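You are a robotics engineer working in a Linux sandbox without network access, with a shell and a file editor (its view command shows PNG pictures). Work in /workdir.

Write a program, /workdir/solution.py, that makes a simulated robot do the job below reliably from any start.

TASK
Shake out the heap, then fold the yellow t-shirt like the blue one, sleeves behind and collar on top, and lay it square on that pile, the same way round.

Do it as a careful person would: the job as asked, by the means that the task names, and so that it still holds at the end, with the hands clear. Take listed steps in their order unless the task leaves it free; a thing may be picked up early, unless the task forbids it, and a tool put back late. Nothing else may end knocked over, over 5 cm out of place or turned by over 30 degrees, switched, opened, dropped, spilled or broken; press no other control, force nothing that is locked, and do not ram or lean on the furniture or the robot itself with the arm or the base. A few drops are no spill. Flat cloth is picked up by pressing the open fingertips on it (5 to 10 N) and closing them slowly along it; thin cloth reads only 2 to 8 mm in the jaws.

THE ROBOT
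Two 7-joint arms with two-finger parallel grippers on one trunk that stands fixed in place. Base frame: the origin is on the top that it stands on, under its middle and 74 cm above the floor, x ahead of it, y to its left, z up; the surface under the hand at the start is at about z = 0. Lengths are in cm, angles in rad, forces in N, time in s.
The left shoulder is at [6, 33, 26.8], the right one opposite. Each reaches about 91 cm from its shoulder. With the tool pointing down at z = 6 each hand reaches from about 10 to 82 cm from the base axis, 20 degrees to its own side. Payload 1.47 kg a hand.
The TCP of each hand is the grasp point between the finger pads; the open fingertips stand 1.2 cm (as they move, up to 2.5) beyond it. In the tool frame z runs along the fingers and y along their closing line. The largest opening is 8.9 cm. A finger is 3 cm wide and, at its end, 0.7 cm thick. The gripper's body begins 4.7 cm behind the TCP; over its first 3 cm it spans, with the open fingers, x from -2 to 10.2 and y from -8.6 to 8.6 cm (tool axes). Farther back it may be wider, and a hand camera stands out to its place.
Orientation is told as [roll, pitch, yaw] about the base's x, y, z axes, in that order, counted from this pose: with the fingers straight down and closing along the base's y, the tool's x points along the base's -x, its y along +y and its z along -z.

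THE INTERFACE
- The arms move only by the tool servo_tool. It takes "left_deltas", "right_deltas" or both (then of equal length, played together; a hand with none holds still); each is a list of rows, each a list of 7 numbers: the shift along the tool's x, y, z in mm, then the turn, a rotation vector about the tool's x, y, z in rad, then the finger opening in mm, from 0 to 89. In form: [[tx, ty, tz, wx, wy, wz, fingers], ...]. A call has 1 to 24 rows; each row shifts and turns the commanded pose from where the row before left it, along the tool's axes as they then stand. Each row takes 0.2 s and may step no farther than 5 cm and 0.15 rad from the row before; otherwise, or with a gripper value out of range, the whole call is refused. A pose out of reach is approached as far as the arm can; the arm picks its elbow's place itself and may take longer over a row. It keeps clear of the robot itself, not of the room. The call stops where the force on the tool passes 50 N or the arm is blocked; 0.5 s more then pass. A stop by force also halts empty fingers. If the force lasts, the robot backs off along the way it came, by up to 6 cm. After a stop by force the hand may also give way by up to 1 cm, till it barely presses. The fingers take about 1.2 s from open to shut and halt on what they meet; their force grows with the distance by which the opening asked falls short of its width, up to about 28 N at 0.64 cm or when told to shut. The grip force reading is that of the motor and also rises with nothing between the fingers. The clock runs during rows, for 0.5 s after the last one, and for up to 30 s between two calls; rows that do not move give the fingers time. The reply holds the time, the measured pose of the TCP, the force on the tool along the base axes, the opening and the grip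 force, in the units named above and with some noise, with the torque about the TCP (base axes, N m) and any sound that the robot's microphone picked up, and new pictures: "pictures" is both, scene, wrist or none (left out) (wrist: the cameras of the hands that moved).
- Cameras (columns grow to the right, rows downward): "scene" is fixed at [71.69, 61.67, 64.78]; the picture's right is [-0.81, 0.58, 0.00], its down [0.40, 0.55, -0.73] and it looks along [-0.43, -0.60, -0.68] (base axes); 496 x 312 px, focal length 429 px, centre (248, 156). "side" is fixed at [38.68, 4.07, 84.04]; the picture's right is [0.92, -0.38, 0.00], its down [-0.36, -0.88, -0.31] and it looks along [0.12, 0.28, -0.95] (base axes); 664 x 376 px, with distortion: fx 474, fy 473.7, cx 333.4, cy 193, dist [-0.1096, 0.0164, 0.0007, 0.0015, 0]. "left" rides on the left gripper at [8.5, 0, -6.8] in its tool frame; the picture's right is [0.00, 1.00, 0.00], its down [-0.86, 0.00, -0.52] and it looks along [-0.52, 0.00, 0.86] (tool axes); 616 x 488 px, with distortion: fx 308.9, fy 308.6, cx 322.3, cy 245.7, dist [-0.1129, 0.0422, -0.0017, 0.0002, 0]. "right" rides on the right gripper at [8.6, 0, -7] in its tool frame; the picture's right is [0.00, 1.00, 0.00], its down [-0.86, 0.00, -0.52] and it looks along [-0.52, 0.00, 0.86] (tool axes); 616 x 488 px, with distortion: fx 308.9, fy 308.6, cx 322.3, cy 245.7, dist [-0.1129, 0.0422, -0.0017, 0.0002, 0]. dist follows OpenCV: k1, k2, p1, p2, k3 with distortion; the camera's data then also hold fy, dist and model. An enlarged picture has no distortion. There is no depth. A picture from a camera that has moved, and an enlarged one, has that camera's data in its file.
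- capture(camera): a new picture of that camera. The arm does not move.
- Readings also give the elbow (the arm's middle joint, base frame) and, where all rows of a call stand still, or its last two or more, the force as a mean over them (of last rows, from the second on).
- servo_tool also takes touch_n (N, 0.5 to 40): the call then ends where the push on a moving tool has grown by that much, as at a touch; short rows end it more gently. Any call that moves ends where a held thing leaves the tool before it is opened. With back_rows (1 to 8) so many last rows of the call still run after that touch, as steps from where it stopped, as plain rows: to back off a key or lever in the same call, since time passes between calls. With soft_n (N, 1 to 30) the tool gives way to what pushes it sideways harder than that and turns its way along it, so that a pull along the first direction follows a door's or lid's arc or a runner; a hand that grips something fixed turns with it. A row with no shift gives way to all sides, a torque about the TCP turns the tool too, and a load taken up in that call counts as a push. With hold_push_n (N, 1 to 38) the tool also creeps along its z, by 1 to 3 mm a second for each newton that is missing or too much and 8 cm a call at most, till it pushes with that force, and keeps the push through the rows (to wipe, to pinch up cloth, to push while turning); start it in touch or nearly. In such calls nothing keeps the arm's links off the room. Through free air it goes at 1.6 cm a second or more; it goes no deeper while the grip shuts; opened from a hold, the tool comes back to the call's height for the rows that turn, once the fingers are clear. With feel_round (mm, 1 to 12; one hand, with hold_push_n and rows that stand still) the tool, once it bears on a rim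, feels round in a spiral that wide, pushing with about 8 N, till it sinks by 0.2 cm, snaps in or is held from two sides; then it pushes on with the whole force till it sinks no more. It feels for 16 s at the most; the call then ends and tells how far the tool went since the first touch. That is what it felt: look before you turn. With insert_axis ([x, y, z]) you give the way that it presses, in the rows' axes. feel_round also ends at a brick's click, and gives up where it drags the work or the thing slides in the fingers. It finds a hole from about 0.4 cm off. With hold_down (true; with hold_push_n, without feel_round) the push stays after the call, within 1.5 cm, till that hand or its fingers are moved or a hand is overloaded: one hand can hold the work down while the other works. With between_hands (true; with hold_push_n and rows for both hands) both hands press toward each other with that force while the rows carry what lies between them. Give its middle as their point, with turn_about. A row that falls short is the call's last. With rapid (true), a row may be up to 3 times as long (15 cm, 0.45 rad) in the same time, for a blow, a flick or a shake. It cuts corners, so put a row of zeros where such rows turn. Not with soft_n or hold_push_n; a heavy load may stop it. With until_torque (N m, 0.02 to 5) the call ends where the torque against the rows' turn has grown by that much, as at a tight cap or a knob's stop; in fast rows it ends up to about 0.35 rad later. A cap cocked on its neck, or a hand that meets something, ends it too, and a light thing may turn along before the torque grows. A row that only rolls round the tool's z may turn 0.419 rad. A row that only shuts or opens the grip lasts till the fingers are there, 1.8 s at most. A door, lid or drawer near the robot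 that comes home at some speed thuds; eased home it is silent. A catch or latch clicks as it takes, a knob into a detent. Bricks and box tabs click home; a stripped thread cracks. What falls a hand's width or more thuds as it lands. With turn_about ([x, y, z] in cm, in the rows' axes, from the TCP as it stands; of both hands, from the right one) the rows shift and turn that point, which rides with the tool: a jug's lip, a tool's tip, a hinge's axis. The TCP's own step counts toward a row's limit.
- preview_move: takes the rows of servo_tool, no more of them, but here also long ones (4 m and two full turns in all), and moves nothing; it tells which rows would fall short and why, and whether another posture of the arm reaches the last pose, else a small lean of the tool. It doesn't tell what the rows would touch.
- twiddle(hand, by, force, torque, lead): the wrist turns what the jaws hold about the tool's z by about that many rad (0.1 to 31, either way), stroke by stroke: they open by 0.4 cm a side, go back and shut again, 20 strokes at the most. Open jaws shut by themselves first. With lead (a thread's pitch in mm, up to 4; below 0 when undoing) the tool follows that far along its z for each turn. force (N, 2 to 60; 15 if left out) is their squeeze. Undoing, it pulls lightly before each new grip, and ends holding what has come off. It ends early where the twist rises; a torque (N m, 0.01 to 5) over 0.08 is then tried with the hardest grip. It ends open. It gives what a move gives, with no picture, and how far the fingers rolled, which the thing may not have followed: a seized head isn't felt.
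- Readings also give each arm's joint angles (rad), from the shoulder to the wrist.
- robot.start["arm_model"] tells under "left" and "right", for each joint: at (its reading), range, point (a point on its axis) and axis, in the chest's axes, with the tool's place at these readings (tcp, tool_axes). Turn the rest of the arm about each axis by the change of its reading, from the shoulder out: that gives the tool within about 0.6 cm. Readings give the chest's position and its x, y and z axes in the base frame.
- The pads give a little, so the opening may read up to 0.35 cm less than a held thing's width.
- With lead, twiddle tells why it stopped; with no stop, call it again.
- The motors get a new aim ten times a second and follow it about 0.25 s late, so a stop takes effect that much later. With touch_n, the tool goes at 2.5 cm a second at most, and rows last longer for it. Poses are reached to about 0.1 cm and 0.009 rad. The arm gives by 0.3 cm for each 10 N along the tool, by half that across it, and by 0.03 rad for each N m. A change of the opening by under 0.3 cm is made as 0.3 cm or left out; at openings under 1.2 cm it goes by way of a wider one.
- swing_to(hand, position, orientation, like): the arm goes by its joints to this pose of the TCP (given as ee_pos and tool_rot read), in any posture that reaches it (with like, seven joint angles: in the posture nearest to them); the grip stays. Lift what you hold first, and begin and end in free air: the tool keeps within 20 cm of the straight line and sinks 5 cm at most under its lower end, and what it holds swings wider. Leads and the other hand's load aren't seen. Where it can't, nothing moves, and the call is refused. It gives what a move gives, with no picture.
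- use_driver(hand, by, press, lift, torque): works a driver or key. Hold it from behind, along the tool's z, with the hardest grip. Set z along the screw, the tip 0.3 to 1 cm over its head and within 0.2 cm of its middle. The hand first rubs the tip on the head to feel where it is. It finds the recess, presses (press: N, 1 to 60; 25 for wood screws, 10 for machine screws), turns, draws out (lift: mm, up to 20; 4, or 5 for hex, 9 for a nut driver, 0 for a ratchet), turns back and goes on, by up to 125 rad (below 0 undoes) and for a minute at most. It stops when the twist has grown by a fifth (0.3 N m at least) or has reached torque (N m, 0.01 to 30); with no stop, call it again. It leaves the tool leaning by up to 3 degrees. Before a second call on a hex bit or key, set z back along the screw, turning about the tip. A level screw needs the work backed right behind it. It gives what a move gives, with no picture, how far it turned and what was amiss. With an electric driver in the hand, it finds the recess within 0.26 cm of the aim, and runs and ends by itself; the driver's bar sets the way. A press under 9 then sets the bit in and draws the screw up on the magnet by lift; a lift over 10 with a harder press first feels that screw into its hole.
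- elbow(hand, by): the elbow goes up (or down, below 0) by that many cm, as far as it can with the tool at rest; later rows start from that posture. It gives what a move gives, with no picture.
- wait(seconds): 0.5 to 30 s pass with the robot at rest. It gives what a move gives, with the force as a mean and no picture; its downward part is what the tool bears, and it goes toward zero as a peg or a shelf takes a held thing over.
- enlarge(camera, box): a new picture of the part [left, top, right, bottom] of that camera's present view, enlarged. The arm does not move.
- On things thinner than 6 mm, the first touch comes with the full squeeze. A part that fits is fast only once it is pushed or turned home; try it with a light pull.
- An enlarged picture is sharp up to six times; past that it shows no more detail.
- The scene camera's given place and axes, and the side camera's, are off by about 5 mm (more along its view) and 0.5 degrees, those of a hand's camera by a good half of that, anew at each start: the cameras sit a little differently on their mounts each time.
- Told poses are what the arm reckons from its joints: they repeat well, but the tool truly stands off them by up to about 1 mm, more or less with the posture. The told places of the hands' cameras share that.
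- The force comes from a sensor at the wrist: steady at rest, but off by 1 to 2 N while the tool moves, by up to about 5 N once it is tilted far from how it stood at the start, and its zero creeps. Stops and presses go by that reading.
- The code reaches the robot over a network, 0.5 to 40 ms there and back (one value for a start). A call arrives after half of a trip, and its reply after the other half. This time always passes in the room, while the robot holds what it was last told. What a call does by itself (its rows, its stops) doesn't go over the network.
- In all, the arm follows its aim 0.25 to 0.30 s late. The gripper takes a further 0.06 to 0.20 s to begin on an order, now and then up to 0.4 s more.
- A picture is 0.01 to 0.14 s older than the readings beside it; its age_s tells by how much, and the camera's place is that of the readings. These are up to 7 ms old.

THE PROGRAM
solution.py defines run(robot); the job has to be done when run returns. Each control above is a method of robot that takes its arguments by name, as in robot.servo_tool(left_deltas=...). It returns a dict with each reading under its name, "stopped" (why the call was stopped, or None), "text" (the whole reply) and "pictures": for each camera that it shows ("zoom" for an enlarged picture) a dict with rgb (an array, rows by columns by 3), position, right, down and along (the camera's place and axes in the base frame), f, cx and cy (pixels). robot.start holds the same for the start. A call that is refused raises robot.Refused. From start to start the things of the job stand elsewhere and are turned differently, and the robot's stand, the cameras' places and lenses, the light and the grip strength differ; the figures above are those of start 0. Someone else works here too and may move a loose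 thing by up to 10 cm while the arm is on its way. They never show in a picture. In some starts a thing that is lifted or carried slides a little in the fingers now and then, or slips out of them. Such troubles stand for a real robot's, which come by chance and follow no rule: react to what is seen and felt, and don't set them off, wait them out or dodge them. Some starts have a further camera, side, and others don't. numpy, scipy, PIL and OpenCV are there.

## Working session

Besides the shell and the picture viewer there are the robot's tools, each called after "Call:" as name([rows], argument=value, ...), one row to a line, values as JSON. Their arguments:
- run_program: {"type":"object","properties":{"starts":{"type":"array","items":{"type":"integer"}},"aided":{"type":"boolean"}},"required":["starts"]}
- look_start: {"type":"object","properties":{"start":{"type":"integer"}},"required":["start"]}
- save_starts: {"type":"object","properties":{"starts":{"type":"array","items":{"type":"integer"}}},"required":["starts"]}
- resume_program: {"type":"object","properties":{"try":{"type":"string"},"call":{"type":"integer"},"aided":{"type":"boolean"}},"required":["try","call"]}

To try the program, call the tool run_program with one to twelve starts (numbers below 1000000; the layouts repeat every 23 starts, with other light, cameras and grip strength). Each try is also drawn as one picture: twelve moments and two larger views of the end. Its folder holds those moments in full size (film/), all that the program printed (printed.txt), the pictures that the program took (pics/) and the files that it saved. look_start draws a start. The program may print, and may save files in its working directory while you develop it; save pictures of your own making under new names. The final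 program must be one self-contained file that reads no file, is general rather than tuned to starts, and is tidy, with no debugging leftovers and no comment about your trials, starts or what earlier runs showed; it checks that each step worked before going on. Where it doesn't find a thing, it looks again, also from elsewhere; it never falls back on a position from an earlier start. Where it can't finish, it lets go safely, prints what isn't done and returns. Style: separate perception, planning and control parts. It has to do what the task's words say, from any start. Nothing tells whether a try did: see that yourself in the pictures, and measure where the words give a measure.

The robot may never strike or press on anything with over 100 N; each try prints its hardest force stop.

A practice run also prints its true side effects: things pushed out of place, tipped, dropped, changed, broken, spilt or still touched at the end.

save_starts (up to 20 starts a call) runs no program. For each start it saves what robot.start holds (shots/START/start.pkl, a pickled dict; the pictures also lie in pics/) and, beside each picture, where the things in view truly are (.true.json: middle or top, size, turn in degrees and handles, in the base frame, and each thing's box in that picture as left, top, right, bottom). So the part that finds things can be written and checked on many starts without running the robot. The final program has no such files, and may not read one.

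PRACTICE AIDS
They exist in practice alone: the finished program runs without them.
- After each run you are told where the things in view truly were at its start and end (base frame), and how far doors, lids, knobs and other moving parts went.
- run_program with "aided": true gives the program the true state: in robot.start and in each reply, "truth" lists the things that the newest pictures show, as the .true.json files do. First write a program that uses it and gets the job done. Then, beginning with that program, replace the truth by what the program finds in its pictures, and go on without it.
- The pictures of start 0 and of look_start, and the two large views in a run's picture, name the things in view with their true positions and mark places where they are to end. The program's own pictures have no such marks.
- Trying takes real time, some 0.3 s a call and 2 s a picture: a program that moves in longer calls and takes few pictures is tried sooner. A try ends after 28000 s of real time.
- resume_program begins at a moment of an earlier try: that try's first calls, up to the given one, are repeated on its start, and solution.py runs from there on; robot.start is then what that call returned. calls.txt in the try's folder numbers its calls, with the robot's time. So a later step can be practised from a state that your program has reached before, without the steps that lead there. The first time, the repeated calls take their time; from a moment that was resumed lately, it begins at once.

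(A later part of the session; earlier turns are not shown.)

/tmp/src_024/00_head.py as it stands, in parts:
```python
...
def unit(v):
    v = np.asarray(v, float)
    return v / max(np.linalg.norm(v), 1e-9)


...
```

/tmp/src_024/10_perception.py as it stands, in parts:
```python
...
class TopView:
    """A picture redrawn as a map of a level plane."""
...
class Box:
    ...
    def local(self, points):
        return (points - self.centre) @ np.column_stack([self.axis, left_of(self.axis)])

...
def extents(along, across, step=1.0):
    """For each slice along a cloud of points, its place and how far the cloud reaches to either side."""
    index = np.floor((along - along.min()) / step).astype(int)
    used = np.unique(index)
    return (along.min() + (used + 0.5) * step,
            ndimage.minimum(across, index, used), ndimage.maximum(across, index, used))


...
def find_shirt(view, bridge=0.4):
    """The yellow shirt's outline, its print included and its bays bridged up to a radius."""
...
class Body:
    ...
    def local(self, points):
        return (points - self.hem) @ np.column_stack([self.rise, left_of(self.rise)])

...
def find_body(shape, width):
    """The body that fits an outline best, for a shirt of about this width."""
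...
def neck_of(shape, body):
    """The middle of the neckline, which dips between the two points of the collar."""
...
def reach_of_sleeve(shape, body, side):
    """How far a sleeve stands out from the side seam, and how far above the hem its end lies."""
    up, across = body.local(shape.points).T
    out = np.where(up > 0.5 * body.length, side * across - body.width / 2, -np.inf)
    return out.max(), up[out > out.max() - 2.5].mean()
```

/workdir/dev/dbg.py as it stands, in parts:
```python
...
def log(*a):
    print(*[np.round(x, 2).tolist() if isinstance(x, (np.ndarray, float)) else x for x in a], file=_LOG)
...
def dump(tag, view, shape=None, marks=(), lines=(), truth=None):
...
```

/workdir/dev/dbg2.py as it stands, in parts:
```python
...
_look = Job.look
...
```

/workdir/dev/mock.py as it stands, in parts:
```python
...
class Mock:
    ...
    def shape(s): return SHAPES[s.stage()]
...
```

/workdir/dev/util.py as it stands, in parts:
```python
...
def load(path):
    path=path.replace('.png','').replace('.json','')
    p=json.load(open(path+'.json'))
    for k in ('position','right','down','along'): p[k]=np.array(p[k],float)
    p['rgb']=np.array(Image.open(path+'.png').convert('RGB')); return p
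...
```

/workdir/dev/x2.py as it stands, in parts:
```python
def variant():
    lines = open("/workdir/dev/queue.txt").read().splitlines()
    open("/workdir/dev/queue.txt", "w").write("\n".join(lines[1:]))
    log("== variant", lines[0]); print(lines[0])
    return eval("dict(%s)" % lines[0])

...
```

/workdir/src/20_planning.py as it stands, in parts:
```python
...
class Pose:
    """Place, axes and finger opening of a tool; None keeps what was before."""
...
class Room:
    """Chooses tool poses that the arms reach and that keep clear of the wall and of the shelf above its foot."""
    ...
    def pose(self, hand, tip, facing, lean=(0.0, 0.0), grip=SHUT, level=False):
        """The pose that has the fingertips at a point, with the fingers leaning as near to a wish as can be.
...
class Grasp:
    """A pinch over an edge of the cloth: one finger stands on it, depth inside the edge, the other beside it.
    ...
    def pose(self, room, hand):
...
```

View /workdir/view/a.png

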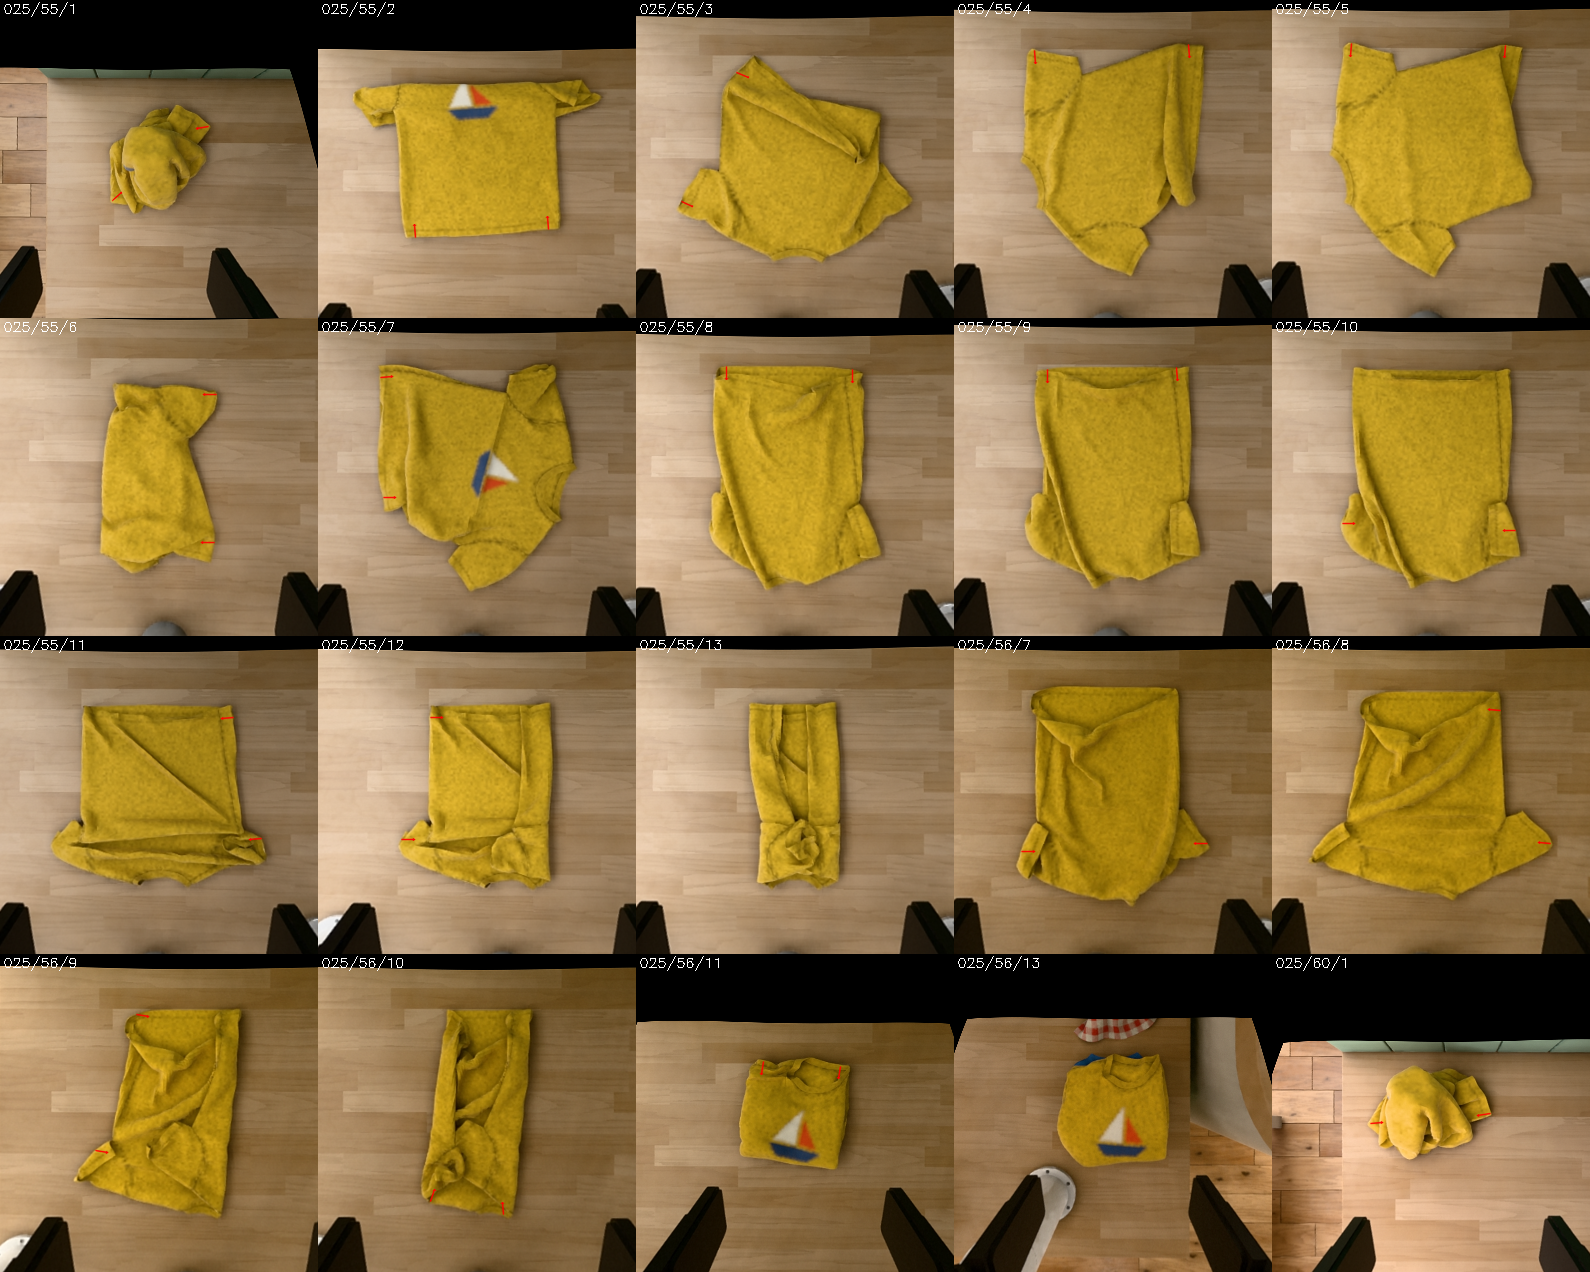

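```bash
cd /workdir && python3 dev/zoom.py 318 34 025/57/10 025/57/11 025/57/12 025/57/13 025/57/14 025/57/16 025/58/10 025/58/11 025/58/12 025/58/13 025/58/14 025/58/15 025/58/16 025/58/17 025/59/8 025/59/9 025/59/10 025/65/10 025/65/11 025/65/13;  sed -n '/== look 2 /,/== look 3/p' runs/025_start55/log.txt | cut -c1-235
```

```text
== look 2 top None area 1056.44 print 21.76 w 31.48 l 30.63 m 0.57 rise [1.0, 0.05] hem [28.53, -0.3]
== spread_by_hem
== pinch left [28.0, 13.13] [1.0, 0.05] facing -1.52
== pinch right [29.59, -13.7] [1.0, 0.05] facing 1.62
#28 servo 17  t=64.2 w=360 l p 28.3,12.9,10.6 F -0.2,0.1,0.0 w 4.28 g 0 q 1.1,-0.4,-0.4,2.8,-0.2,0.7,-0.6 | r p 29.7,-13.7,10.7 F -0.3,-0.1,0.4 w 4.28 g 0 q 1.0,-0.4,-0.4,2.8,-0.2,0.7,-0.8 
#29 servo 6  t=66.0 w=368 l p 28.2,13.2,2.7 F 0.2,0.5,0.7 w 4.28 g 0 q 1.2,-0.1,-0.5,2.9,-0.1,0.4,-0.7 | r p 29.8,-13.7,2.7 F -0.4,-0.1,0.9 w 4.28 g 0 q 1.1,-0.1,-0.4,2.8,-0.1,0.4,-0.9 
#30 servo 7 {'hold_push_n': 7.0} t=68.0 w=386 l p 30.4,13.1,2.7 F -2.0,0.0,7.4 w 0.27 g 7 q 1.1,-0.1,-0.5,2.8,-0.1,0.4,-0.8 | r p 31.9,-13.4,2.7 F -2.2,0.5,7.9 w 0.23 g 6 q 1.1,-0.0,-0.4,2.8,-0.0,0.4,-1.0 
#31 servo 3  t=70.6 w=412 l p 30.4,13.1,2.8 F 0.2,0.4,0.5 w 0.23 g 28 q 1.1,-0.1,-0.5,2.8,-0.1,0.4,-0.8 | r p 32.0,-13.4,2.8 F 0.2,0.3,2.0 w 0.21 g 28 q 1.1,-0.0,-0.4,2.8,-0.0,0.4,-1.0 
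== spread 40.83 29.48
#32 servo 12  t=73.6 w=455 l p 29.8,13.0,44.8 F -0.1,-0.1,-0.7 w 0.23 g 28 q 1.1,-0.5,-0.3,1.8,-0.1,1.8,-0.7 | r p 29.7,-12.9,44.7 F -0.2,0.2,-0.7 w 0.21 g 28 q 1.0,-0.5,-0.2,1.8,-0.1,1.8,-0.7 
#33 servo 4 {'touch_n': 2.5} t=75.0 w=471 l p 29.8,14.7,44.9 F 0.1,-1.2,-0.3 w 0.23 g 28 q 1.1,-0.5,-0.3,1.9,-0.1,1.8,-0.7 | r p 29.6,-14.7,44.8 F -0.2,1.9,-0.2 w 0.21 g 28 q 1.0,-0.5,-0.2,1.9,-0.1,1.8,-0.7 
#34 servo 10 {'rapid': True} t=77.5 w=513 l p 29.9,14.7,44.9 F 0.3,-1.1,-0.2 w 0.23 g 27 q 1.1,-0.5,-0.3,1.9,-0.1,1.8,-0.8 | r p 29.7,-14.7,44.8 F -0.3,1.6,-0.5 w 0.21 g 28 q 1.0,-0.5,-0.2,1.9,-0.1,1.8,-0.8 
#35 servo 21  t=83.1 w=598 l p 55.9,14.4,3.1 F 0.5,-0.7,0.6 w 0.23 g 28 q 0.9,0.6,-0.5,2.0,0.4,0.7,-1.5 | r p 56.1,-14.5,3.1 F -0.4,0.9,0.5 w 0.21 g 28 q 0.8,0.6,-0.5,2.0,0.4,0.7,-1.5 
#36 servo 1  t=84.2 w=613 l p 55.9,14.5,3.1 F 0.6,0.3,0.2 w 1.45 g 0 q 0.9,0.6,-0.5,2.0,0.4,0.7,-1.5 | r p 56.1,-14.5,3.1 F -0.1,0.3,0.1 w 1.41 g 0 q 0.8,0.6,-0.5,2.0,0.4,0.7,-1.5 
#37 servo 7  t=86.3 w=636 l p 60.3,14.4,9.5 F 0.7,0.7,0.1 w 3.36 g 0 q 0.8,0.5,-0.6,1.8,0.4,0.8,-1.5 | r p 60.4,-14.6,9.5 F -0.6,0.2,-0.2 w 3.40 g 0 q 0.8,0.5,-0.5,1.8,0.3,0.8,-1.4 
#38 servo 21  t=91.1 w=661 l p 33.5,-0.1,44.8 F 0.1,0.2,-0.5 w 8.88 g 0 q 1.1,-0.2,-0.1,1.7,-0.3,1.5,1.0 | r p 31.1,-38.0,28.1 F 0.0,0.4,0.0 w 8.88 g 0 q 0.7,-1.0,-0.6,2.5,-0.5,1.5,0.3 
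#39 elbow 0 {'hand': 'right', 'by': 30.0} t=92.4 w=663 r p 31.1,-38.0,28.1 F -0.1,0.2,0.0 w 8.88 g 0 q 0.2,-0.8,-0.3,2.5,-0.2,1.4,0.0 
     ! right hand out of reach, approached as far as the arm can: row 1
#40 pic left
== look 3 top None area 1151.84 print 0.0 w 32.89 l 39.63 m 2.99 rise [-0.42, -0.91] hem [41.13, 15.21]
```

View /workdir/view/a.png

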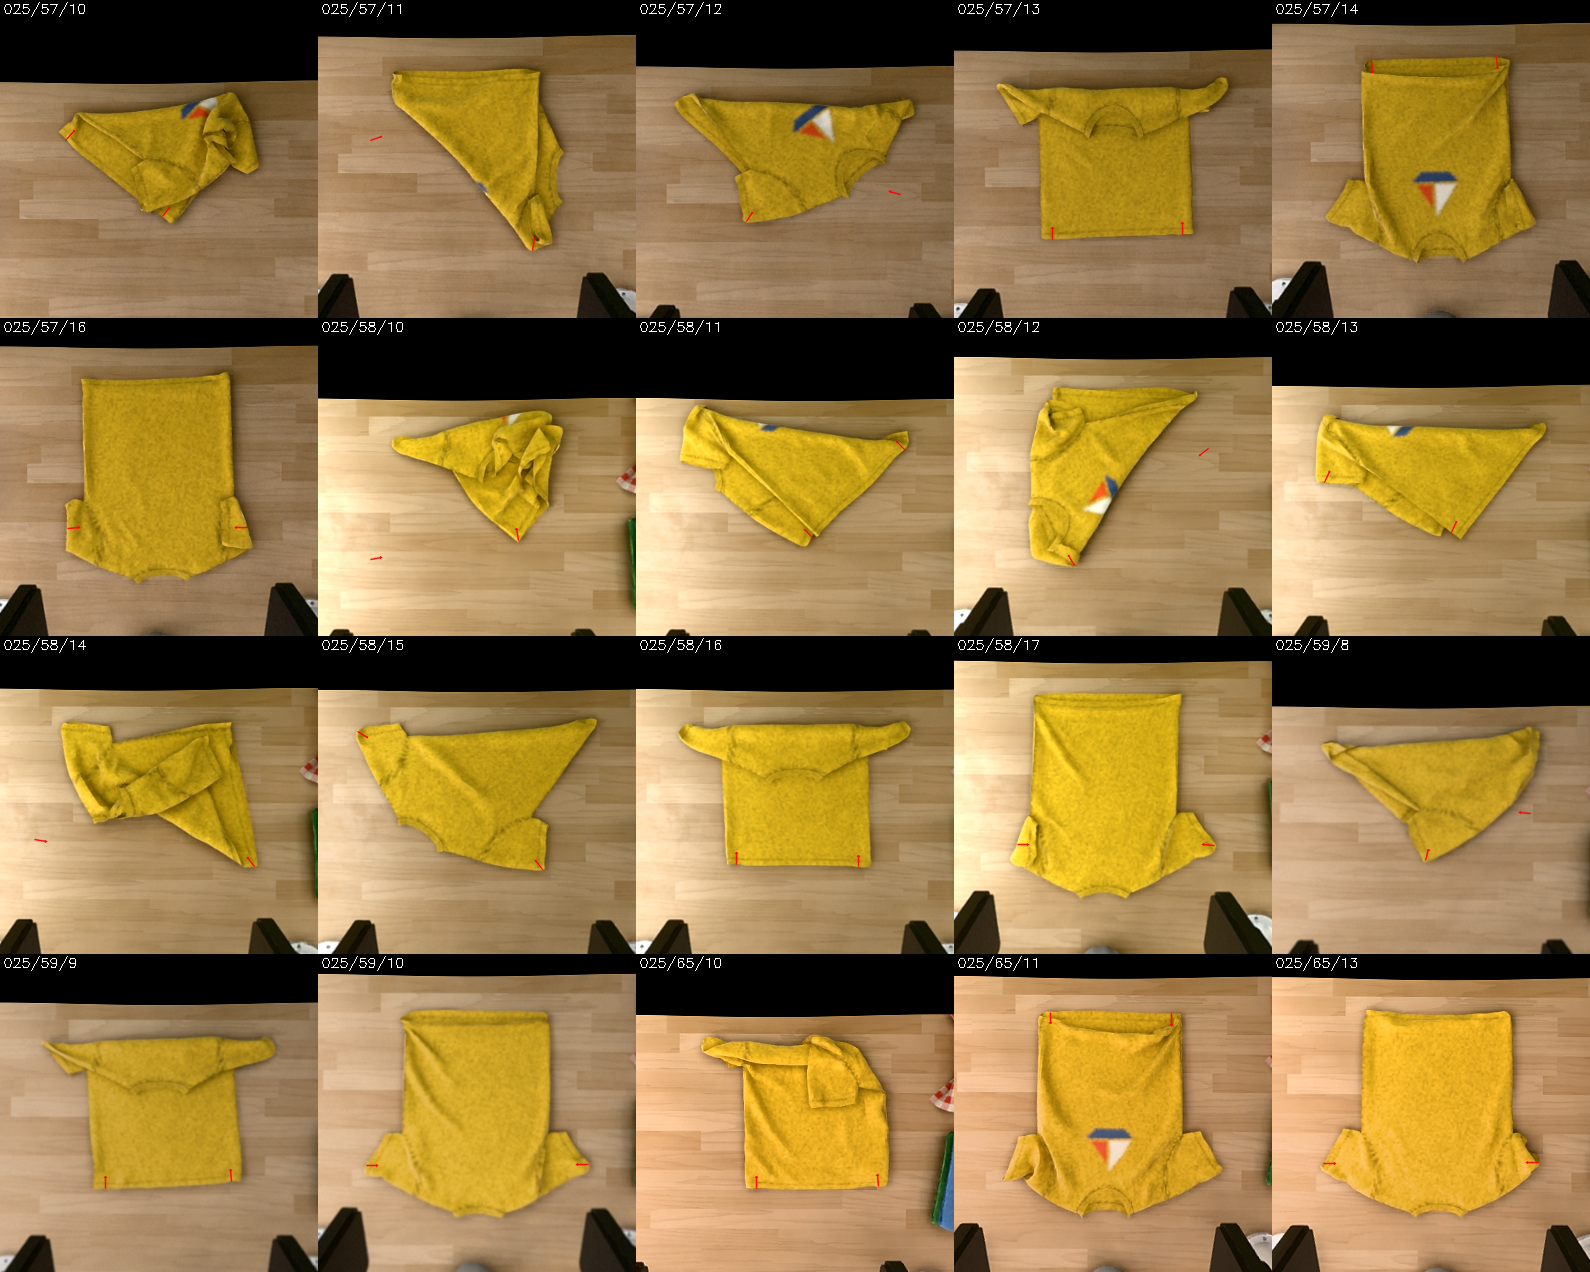

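```bash
cd /workdir && cat > /tmp/t5.py <<'E'
import sys,ast; sys.path.insert(0,'/workdir/dev')
from lib import *
from multiprocessing import Pool
def lop(shape,body):
    up,across=body.local(shape.points).T
    neck=body.local(neck_of(shape,body))[1]
    places,_,top=extents(across-neck,up,0.4)
    d=np.arange(1,13.1,0.5)
    l,r=np.interp(d,places,top),np.interp(-d,places,top)
    diff=l-r; k=np.sum(diff*d)/np.sum(d*d)
    return neck,np.sqrt(np.mean((diff-k*d)**2)),k/2,(l[-1]+r[-1])/2-up.max()
def one(f):
    pic,g,truth=pickle.load(open(f,'rb'))[:3]
    sh=find_shirt(TopView(pic,0.5,g and Pose(*g)))
    if sh is None or sh.area<800: return
    b=find_body(sh,32.0)
    if b is None or b.misfit>4: return
    d=os.path.dirname(f); k=int(os.path.basename(f)[1:3])
    L=open(d+'/log.txt').read()
    m=re.search(r'== look %d .*\n(.*)'%k,L)
    return (d.split('/')[-1].replace('_start','/')+'/%d'%k,round(sh.area),round(b.misfit,2),round(b.width,1),round(b.length,1),np.round(b.rise,2).tolist(),np.round(lop(sh,b),2).tolist(),[round(float(reach_of_sleeve(sh,b,s)[0]),1) for s in(1,-1)],m and m[1][3:22])
fs=sorted(glob.glob('runs/01[3-6]_*/v*_look.pkl')+glob.glob('runs/02[45]_*/v*_look.pkl'))
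with Pool(8) as p: R=[r for r in p.map(one,fs) if r]
pickle.dump(R,open('/tmp/R.pkl','wb'))
E
python3 /tmp/t5.py; python3 - <<'E'
import pickle,numpy as np
R=pickle.load(open('/tmp/R.pkl','rb'))
print(len(R))
R=[r for r in R if r[-1] and not r[-1].startswith('pinch')]
T=[r for r in R if r[4]<38]; F=[r for r in R if r[4]>=38]
print('T misfits',sorted(r[2] for r in T))
for r in T:
    if r[2]>1.3: print(*r)
print('flat',len(F))
for r in sorted(F,key=lambda r:-r[6][1])[:26]: print(*r)
print('neck',sorted(abs(r[6][0]) for r in F)[-20:]); print('misfit',sorted(r[2] for r in F)[-20:]); print('drop',sorted(r[6][3] for r in F)[:10],sorted(r[6][3] for r in F)[-10:]); print('slope',sorted(abs(r[6][2]) for r in F)[-16:])
E
```

```text
245
T misfits [np.float64(0.23), np.float64(0.24), np.float64(0.28), np.float64(0.28), np.float64(0.28), np.float64(0.28), np.float64(0.3), np.float64(0.32), np.float64(0.32), np.float64(0.33), np.float64(0.34), np.float64(0.34), np.float64(0.34), np.float64(0.37), np.float64(0.37), np.float64(0.38), np.float64(0.39), np.float64(0.41), np.float64(0.41), np.float64(0.42), np.float64(0.43), np.float64(0.44), np.float64(0.44), np.float64(0.44), np.float64(0.44), np.float64(0.44), np.float64(0.45), np.float64(0.45), np.float64(0.45), np.float64(0.45), np.float64(0.46), np.float64(0.46), np.float64(0.47), np.float64(0.47), np.float64(0.47), np.float64(0.48), np.float64(0.49), np.float64(0.5), np.float64(0.5), np.float64(0.5), np.float64(0.51), np.float64(0.53), np.float64(0.53), np.float64(0.53), np.float64(0.54), np.float64(0.54), np.float64(0.56), np.float64(0.57), np.float64(0.57), np.float64(0.62), np.float64(0.64), np.float64(0.69), np.float64(0.71), np.float64(0.76), np.float64(0.76), np.float64(0.81), np.float64(1.12), np.float64(1.36), np.float64(1.38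), np.float64(1.4), np.float64(1.68), np.float64(1.78), np.float64(2.03), np.float64(2.71)]
015/14/3 959 1.38 31.4 27.3 [1.0, 0.06] [-1.06, 0.39, 0.02, -1.28] [7.7, 8.2] spread_by_hem
015/19/4 869 2.71 32.9 31.0 [-0.52, 0.86] [-4.58, 4.09, 0.35, -13.85] [-1.6, -1.0] spread_by_hem
016/25/3 923 2.03 31.3 26.8 [1.0, 0.02] [1.12, 0.29, -0.0, -1.82] [9.8, 5.6] spread_by_hem
016/25/7 808 1.68 31.3 27.1 [0.93, 0.37] [19.67, 0.68, 0.25, -4.67] [8.3, 0.9] spread_by_apex
016/27/12 1029 1.78 31.2 35.7 [-0.99, -0.15] [-4.85, 0.47, -0.12, -3.12] [-0.3, 1.1] spread_by_hem
024/48/16 933 1.4 29.6 30.2 [1.0, 0.08] [-5.74, 0.28, 0.06, -0.61] [5.7, 7.5] spread_by_hem
024/52/3 971 1.36 31.4 28.1 [1.0, 0.04] [-0.85, 1.52, -0.08, -2.34] [7.0, 9.9] spread_by_hem
flat 79
016/25/10 1007 3.56 24.3 41.9 [0.15, -0.99] [2.11, 10.52, -1.14, -24.53] [-1.4, 7.3] spread_by_apex
024/49/3 985 3.28 30.0 41.4 [0.22, -0.98] [4.45, 6.54, -1.1, -26.02] [-3.7, -0.8] spread_by_apex
025/55/4 1247 2.57 35.6 42.6 [-1.0, -0.03] [-0.3, 2.15, -0.2, -12.98] [-1.5, 0.3] spread_by_hem
025/55/5 1320 2.74 35.6 42.4 [-1.0, 0.03] [0.19, 2.01, -0.16, -12.35] [3.8, 0.6] turn_round
025/55/3 1152 2.99 32.9 39.6 [-0.42, -0.91] [4.04, 1.56, -0.24, -10.28] [2.4, 0.5] spread_by_hem
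025/55/7 1313 3.96 36.7 42.3 [-1.0, -0.03] [1.49, 1.52, 0.09, -11.91] [0.6, 0.7] spread_by_hem
025/56/7 1253 0.63 28.8 42.7 [-1.0, -0.01] [1.28, 0.9, -0.11, -6.53] [5.7, 3.9] draw_sleeves_out 0.
025/55/8 1261 0.6 30.0 43.6 [-1.0, 0.01] [0.14, 0.85, 0.07, -6.09] [3.6, 0.7] spread_by_hem
025/55/9 1291 0.95 30.6 42.8 [-1.0, -0.05] [-0.25, 0.71, 0.02, -5.08] [0.6, 3.5] spread_by_hem
025/55/10 1311 0.55 31.8 42.6 [-1.0, -0.0] [0.13, 0.69, 0.02, -5.29] [1.6, 2.4] draw_sleeves_out 0.
016/31/3 1404 0.29 31.2 43.5 [-1.0, -0.02] [0.07, 0.56, -0.01, -5.43] [5.1, 8.5] turn_round
015/16/3 1380 0.22 30.7 42.6 [-1.0, -0.01] [0.41, 0.53, -0.01, -4.66] [5.9, 8.4] draw_sleeves_out 0.
024/46/3 1404 0.44 31.2 42.8 [-1.0, 0.01] [-0.06, 0.47, 0.03, -5.16] [8.1, 4.7] draw_sleeves_out 0.
024/52/4 1449 0.26 31.2 43.0 [-1.0, -0.02] [0.08, 0.45, 0.05, -4.01] [8.5, 8.1] draw_sleeves_out 0.
024/48/17 1299 0.62 30.6 43.2 [-1.0, 0.01] [0.21, 0.43, 0.08, -5.16] [3.6, 2.1] draw_sleeves_out 0.
015/12/3 1337 0.23 31.2 42.7 [-1.0, 0.04] [-0.19, 0.36, 0.03, -4.31] [3.0, 2.6] draw_sleeves_out 0.
025/60/6 1442 0.45 31.4 42.6 [-1.0, 0.0] [0.64, 0.34, 0.02, -4.29] [7.9, 8.5] draw_sleeves_out 0.
025/61/4 1400 0.48 30.6 42.9 [-1.0, 0.0] [0.54, 0.34, -0.0, -4.39] [6.0, 8.6] draw_sleeves_out 0.
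016/30/3 1399 0.37 31.2 42.7 [-1.0, 0.03] [-0.04, 0.32, 0.01, -4.33] [8.3, 4.4] draw_sleeves_out 0.
016/31/6 1362 0.33 32.0 42.9 [-1.0, -0.01] [1.22, 0.31, -0.05, -5.47] [4.0, 4.2] draw_sleeves_out 0.
025/58/3 1409 0.2 31.4 42.8 [-1.0, 0.01] [0.11, 0.31, 0.01, -4.25] [6.8, 7.6] draw_sleeves_out 0.
024/44/3 1397 0.44 30.7 43.4 [-1.0, -0.03] [-0.04, 0.3, 0.0, -4.92] [6.3, 8.1] turn_round
025/63/3 1361 0.62 30.3 41.9 [-1.0, -0.06] [-0.61, 0.28, 0.08, -4.63] [6.4, 9.1] draw_sleeves_out 0.
015/14/4 1413 0.14 31.4 43.2 [-1.0, -0.01] [-0.21, 0.27, 0.02, -4.03] [8.1, 4.1] fold_side 1 0.0
015/20/3 1424 0.46 31.9 43.8 [-1.0, -0.05] [0.44, 0.27, -0.0, -4.49] [5.6, 5.4] fold_side 1 0.0
015/22/3 1420 0.17 31.4 43.2 [-1.0, 0.01] [-0.48, 0.27, 0.04, -4.56] [7.6, 6.8] draw_sleeves_out 0.
neck [0.61, 0.64, 0.66, 0.77, 0.78, 0.83, 0.83, 0.92, 1.02, 1.22, 1.23, 1.28, 1.33, 1.37, 1.39, 1.49, 1.59, 2.11, 4.04, 4.45]
misfit [np.float64(0.48), np.float64(0.51), np.float64(0.52), np.float64(0.53), np.float64(0.55), np.float64(0.6), np.float64(0.62), np.float64(0.62), np.float64(0.63), np.float64(0.67), np.float64(0.76), np.float64(0.83), np.float64(0.95), np.float64(1.05), np.float64(2.57), np.float64(2.74), np.float64(2.99), np.float64(3.28), np.float64(3.56), np.float64(3.96)]
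drop [-26.02, -24.53, -12.98, -12.35, -11.91, -10.28, -6.53, -6.09, -5.49, -5.47] [-3.85, -3.84, -3.84, -3.66, -3.65, -3.65, -3.63, -3.62, -3.61, -2.56]
slope [0.04, 0.05, 0.05, 0.05, 0.05, 0.05, 0.07, 0.08, 0.08, 0.09, 0.11, 0.16, 0.2, 0.24, 1.1, 1.14]
```

```bash
cd /workdir && cat > /tmp/t6.py <<'E'
import sys,ast; sys.path.insert(0,'/workdir/dev')
from lib import *
rows=[]
for f in sorted(glob.glob('runs/01[456]_*/log.txt')+glob.glob('runs/02[45]_*/log.txt')):
    L=open(f).read().splitlines()
    p=[l for l in L if l.startswith('pile')]
    if not p or 'wall' not in p[0]: continue
    wall=float(p[0].split("wall")[1].split()[0]); room=Room({"left":np.array([6,33,26.8]),"right":np.array([6,-33,26.8])},wall)
    for i,l in enumerate(L[:-2]):
        if l.startswith('== spread_by_tips') and L[i+1].startswith('== pinch left') and L[i+2].startswith('== pinch right'):
            k=next(j for j in range(i,len(L)) if 'hold_push' in L[j]); cur=dict(re.findall(r'([lr]) p \S+ F \S+ w (\S+)',L[k]))
            if re.match(r'#\d+ servo 3 ',L[k+1]): cur.update(dict(re.findall(r'([lr]) p \S+ F \S+ w (\S+)',L[k+1])))
            for m in L[i+1:i+3]:
                e,w=[np.array(ast.literal_eval(x)) for x in re.findall(r'\[.*?\]',m)]; h=m.split()[2]
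                g=Grasp(e,unit(w),depth=2.8,thickness=0.4,facing=float(m.split()[-1])); q=g.pose(room,h)
                rows.append((round(float(np.linalg.norm(q.lean)),2),f[5:-8],int(f[14:16])%23,h,cur[h[0]]))
for r in sorted(rows,reverse=True)[:34]: print(*r)
E
python3 /tmp/t6.py; grep -h -A3 "== pinch right.*facing -1.[2-5]" runs/02[45]_*/log.txt | grep -E "servo 1[0-9] " | sed 's/.*| r p/r p/' | awk '$3<22' | cut -c1-100 | head -40
```

```text
r p 17.8,-5.8,10.8 F -0.1,-0.3,0.0 w 4.85 g 0 q -0.1,-1.2,1.2,2.8,1.2,1.4,1.7 
r p 18.4,-5.7,10.8 F -0.2,-0.4,0.0 w 5.43 g 0 q -0.1,-1.1,1.2,2.8,1.2,1.3,1.7 
r p 18.4,0.2,10.9 F -0.3,-0.2,0.0 w 4.85 g 0 q -0.2,-1.0,1.3,2.6,1.2,1.2,1.7 
r p 18.5,-7.5,11.0 F -0.1,-0.4,0.1 w 4.77 g 0 q -0.1,-1.2,1.1,2.8,1.2,1.3,1.6 
r p 18.8,-8.2,10.9 F -0.5,0.0,0.4 w 4.77 g 0 q -0.1,-1.3,1.2,2.8,1.2,1.4,1.5 
r p 18.5,-7.1,10.8 F 0.6,0.0,0.8 w 4.83 g 0 q -0.1,-1.2,1.2,2.8,1.2,1.4,1.5 
r p 18.0,-5.5,10.9 F -0.2,-0.4,-0.4 w 4.75 g 0 q -0.2,-1.5,1.2,2.7,1.3,1.6,1.6 
r p 16.1,-7.8,10.8 F 0.0,0.0,0.7 w 4.84 g 0 q 0.0,-1.3,1.2,2.8,1.1,1.4,1.7 
r p 18.5,-8.3,10.7 F -0.7,0.6,-0.1 w 4.82 g 0 q -0.2,-1.4,1.2,2.8,1.2,1.5,1.5 
r p 18.2,-7.9,10.9 F 0.5,0.1,0.5 w 4.82 g 0 q -0.0,-1.1,1.1,2.8,1.1,1.3,1.6 
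r p 16.6,-5.4,11.0 F 1.0,0.3,-0.6 w 4.76 g 0 q -0.1,-1.5,1.2,2.8,1.3,1.6,1.6 
r p 17.6,-5.3,10.7 F 0.1,0.5,0.1 w 5.49 g 0 q -0.1,-1.1,1.2,2.8,1.2,1.3,1.7 
r p 18.0,-6.2,11.0 F 0.1,0.0,0.1 w 4.81 g 0 q 0.0,-1.0,1.1,2.8,1.1,1.2,1.7 
r p 17.1,-4.7,10.8 F -0.1,-0.1,-0.7 w 4.77 g 0 q -0.2,-1.5,1.2,2.7,1.3,1.7,1.5 
r p 18.5,-3.5,10.6 F 0.0,-0.6,-0.1 w 4.76 g 0 q -0.0,-0.8,1.2,2.7,1.0,1.0,1.7 
r p 17.2,-5.3,10.8 F 0.2,-0.2,0.1 w 4.84 g 0 q -0.0,-1.3,1.2,2.8,1.2,1.4,1.8 
r p 17.9,-6.6,10.6 F -0.1,-0.4,0.0 w 4.80 g 0 q -0.0,-1.3,1.2,2.8,1.2,1.3,1.6 
r p 18.5,-9.4,10.7 F -0.3,-0.2,-0.2 w 4.80 g 0 q 0.0,-1.2,1.1,2.9,1.1,1.3,1.6 
r p 18.9,-6.7,10.9 F -0.1,0.1,0.0 w 4.76 g 0 q -0.1,-1.4,1.2,2.8,1.3,1.5,1.6 
r p 18.1,-5.5,10.7 F -0.6,-0.3,0.7 w 4.84 g 0 q -0.0,-1.2,1.2,2.8,1.2,1.3,1.7 
r p 17.9,-7.4,10.6 F 0.1,0.3,0.3 w 4.76 g 0 q -0.2,-1.7,1.2,2.8,1.4,1.7,1.5 
r p 18.0,-7.6,10.7 F -0.1,0.1,0.2 w 4.81 g 0 q 0.0,-1.2,1.2,2.9,1.2,1.3,1.6 
r p 18.5,0.6,10.6 F -0.1,-0.8,0.1 w 4.84 g 0 q -0.3,-1.4,1.3,2.6,1.4,1.5,1.7 
r p 18.6,-7.6,10.8 F -0.1,0.0,-0.2 w 4.83 g 0 q 0.0,-1.1,1.1,2.8,1.1,1.2,1.6 
r p 17.9,-7.4,10.7 F 0.4,-0.1,0.1 w 4.83 g 0 q -0.0,-1.3,1.2,2.8,1.2,1.4,1.6 
r p 19.6,-7.7,10.7 F -0.2,0.0,0.3 w 4.83 g 0 q -0.1,-1.3,1.2,2.8,1.2,1.3,1.5 
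r p 18.3,-7.5,10.8 F -0.1,0.2,0.0 w 4.85 g 0 q -0.2,-1.6,1.2,2.8,1.3,1.7,1.5 
r p 18.8,-5.7,10.7 F -0.2,0.1,0.5 w 4.84 g 0 q -0.1,-1.3,1.2,2.8,1.3,1.4,1.6 
r p 17.8,-6.8,10.9 F -0.5,-0.5,0.5 w 4.84 g 0 q -0.1,-1.4,1.2,2.8,1.3,1.5,1.6 
r p 18.4,-7.2,10.7 F -0.2,-0.1,-0.3 w 4.73 g 0 q 0.1,-1.0,1.1,2.8,1.1,1.1,1.7 Traceback (most recent call last):
  File "/tmp/t6.py", line 16, in <module>
    rows.append((round(float(np.linalg.norm(q.lean)),2),f[5:-8],int(f[14:16])%23,h,cur[h[0]]))
                                                                                   ~~~^^^^^^
KeyError: 'l'
```

```bash
cd /workdir && sed -i 's/cur\[h\[0\]\]/cur.get(h[0])/' /tmp/t6.py && python3 /tmp/t6.py | paste - - | column -t; echo; echo "q3/q2 extremes"; python3 - <<'E'
import glob,re,collections
S=collections.defaultdict(list)
for f in sorted(glob.glob('/workdir/runs/02[45]_*/log.txt')):
    step=None
    for l in open(f):
        if l.startswith('== ') and not l.startswith(('== pinch','== look','== trouble')): step=l.split()[1]
        for h,p,q in re.findall(r'([lr]) p (\S+) F \S+ w \S+ g \S+ q (\S+)',l):
            q=[float(v) for v in q.split(',')]
            if abs(q[2])>0.95 or q[1]<-1.55: S[step,h].append((abs(q[2]),q[1],f[14:25],l.split()[0],l.split()[1],p))
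for k,v in S.items(): print(k,len(v),sorted(v)[-2:])
E
```

```text
q3/q2 extremes
('fold_in_half', 'r') 34 [(1.3, -1.4, '025_start60', '#113', 'servo', '18.5,0.6,10.6'), (1.3, -1.0, '024_start37', '#72', 'servo', '18.4,0.2,10.9')]
('find_pile', 'r') 7 [(0.4, -1.7, '024_start52', '#96', 'servo', '24.7,-39.7,28.3'), (0.5, -1.6, '025_start61', '#96', 'servo', '29.0,-35.8,31.2')]
('lay_on_pile', 'r') 8 [(0.6, -1.6, '025_start57', '#289', 'servo', '22.6,-48.8,29.2'), (0.6, -1.6, '025_start61', '#113', 'servo', '22.4,-49.5,29.0')]
('pat', 'r') 28 [(1.3, -0.9, '025_start60', '#152', 'servo', '33.6,-37.2,7.5'), (1.4, -1.2, '024_start52', '#125', 'servo', '34.4,-44.2,7.7')]
('spread_by_tips', 'l') 1 [(1.1, -0.6, '024_start44', '#139', 'servo', '29.9,12.0,10.7')]
('fold_side', 'r') 1 [(1.0, 0.2, '024_start49', '#95', 'servo', '26.4,6.5,10.6')]
('spread', 'l') 24 [(2.6, 0.8, '024_start52', '#44', 'servo', '29.9,17.9,45.0'), (2.6, 0.8, '024_start52', '#45', 'servo', '29.8,17.9,44.9')]
('spread_by_hem', 'l') 9 [(2.2, 0.6, '025_start59', '#125', 'elbow', '27.3,12.1,10.6'), (2.4, 0.5, '024_start52', '#39', 'elbow', '32.3,18.3,10.7')]
('draw_sleeves_out', 'l') 17 [(2.6, 0.6, '025_start59', '#140', 'elbow', '26.6,23.1,10.9'), (2.7, 0.6, '024_start52', '#54', 'elbow', '26.1,25.9,10.9')]
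('fold_side', 'l') 5 [(2.3, 0.8, '024_start52', '#62', 'servo', '34.0,3.3,44.9'), (2.4, 0.5, '024_start52', '#63', 'elbow', '34.0,3.2,44.8')]
('spread_by_hem', 'r') 1 [(1.0, 0.5, '025_start58', '#156', 'servo', '56.2,-22.2,10.7')]
('let_go', 'r') 3 [(1.2, -1.7, '025_start59', '#74', 'servo', '17.9,-7.4,10.7'), (1.2, -1.7, '025_start59', '#75', 'servo', '17.9,-7.4,10.7')]
('trail', 'l') 1 [(1.0, 0.0, '025_start59', '#108', 'servo', '40.4,24.1,4.3')]
('lay_on_pile', 'l') 1 [(1.0, 0.2, '025_start60', '#140', 'servo', '16.3,-25.7,27.0')]bash: column: command not found
```

```bash
cd /workdir && python3 /tmp/t6.py | paste - -
```

```text
0.6 025_start63 17 right 0.19	0.6 024_start54 8 right 0.24
0.6 016_start31 8 right 0.24	0.6 015_start17 17 right 0.16
0.6 015_start15 15 right 0.17	0.6 015_start14 14 right 0.15
0.55 025_start60 14 right 0.00	0.55 024_start50 4 right 0.17
0.55 015_start22 22 right 0.24	0.5 025_start65 19 right 0.20
0.5 025_start64 18 right 0.20	0.5 025_start60 14 right 0.00
0.5 025_start58 12 right 0.21	0.5 025_start56 10 right 0.20
0.5 024_start37 14 right 0.23	0.5 016_start35 12 right 0.21
0.5 016_start33 10 right 0.15	0.5 015_start19 19 right 0.20
0.5 015_start18 18 right 0.26	0.5 015_start14 14 right 0.00
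0.5 015_start12 12 right 0.19	0.45 024_start49 3 left 0.21
0.4 016_start28 5 right 0.24	0.35 024_start44 21 right 0.21
0.35 015_start21 21 right 0.23	0.3 025_start66 20 right 0.24
0.3 025_start55 9 right 0.23	0.3 015_start20 20 right 0.20
0.25 016_start32 9 right 0.24	0.2 025_start62 16 right 0.24
0.2 025_start59 13 right 0.23	0.2 024_start52 6 left 0.33
0.2 024_start46 0 right 0.24	0.2 024_start39 16 right 0.21
```

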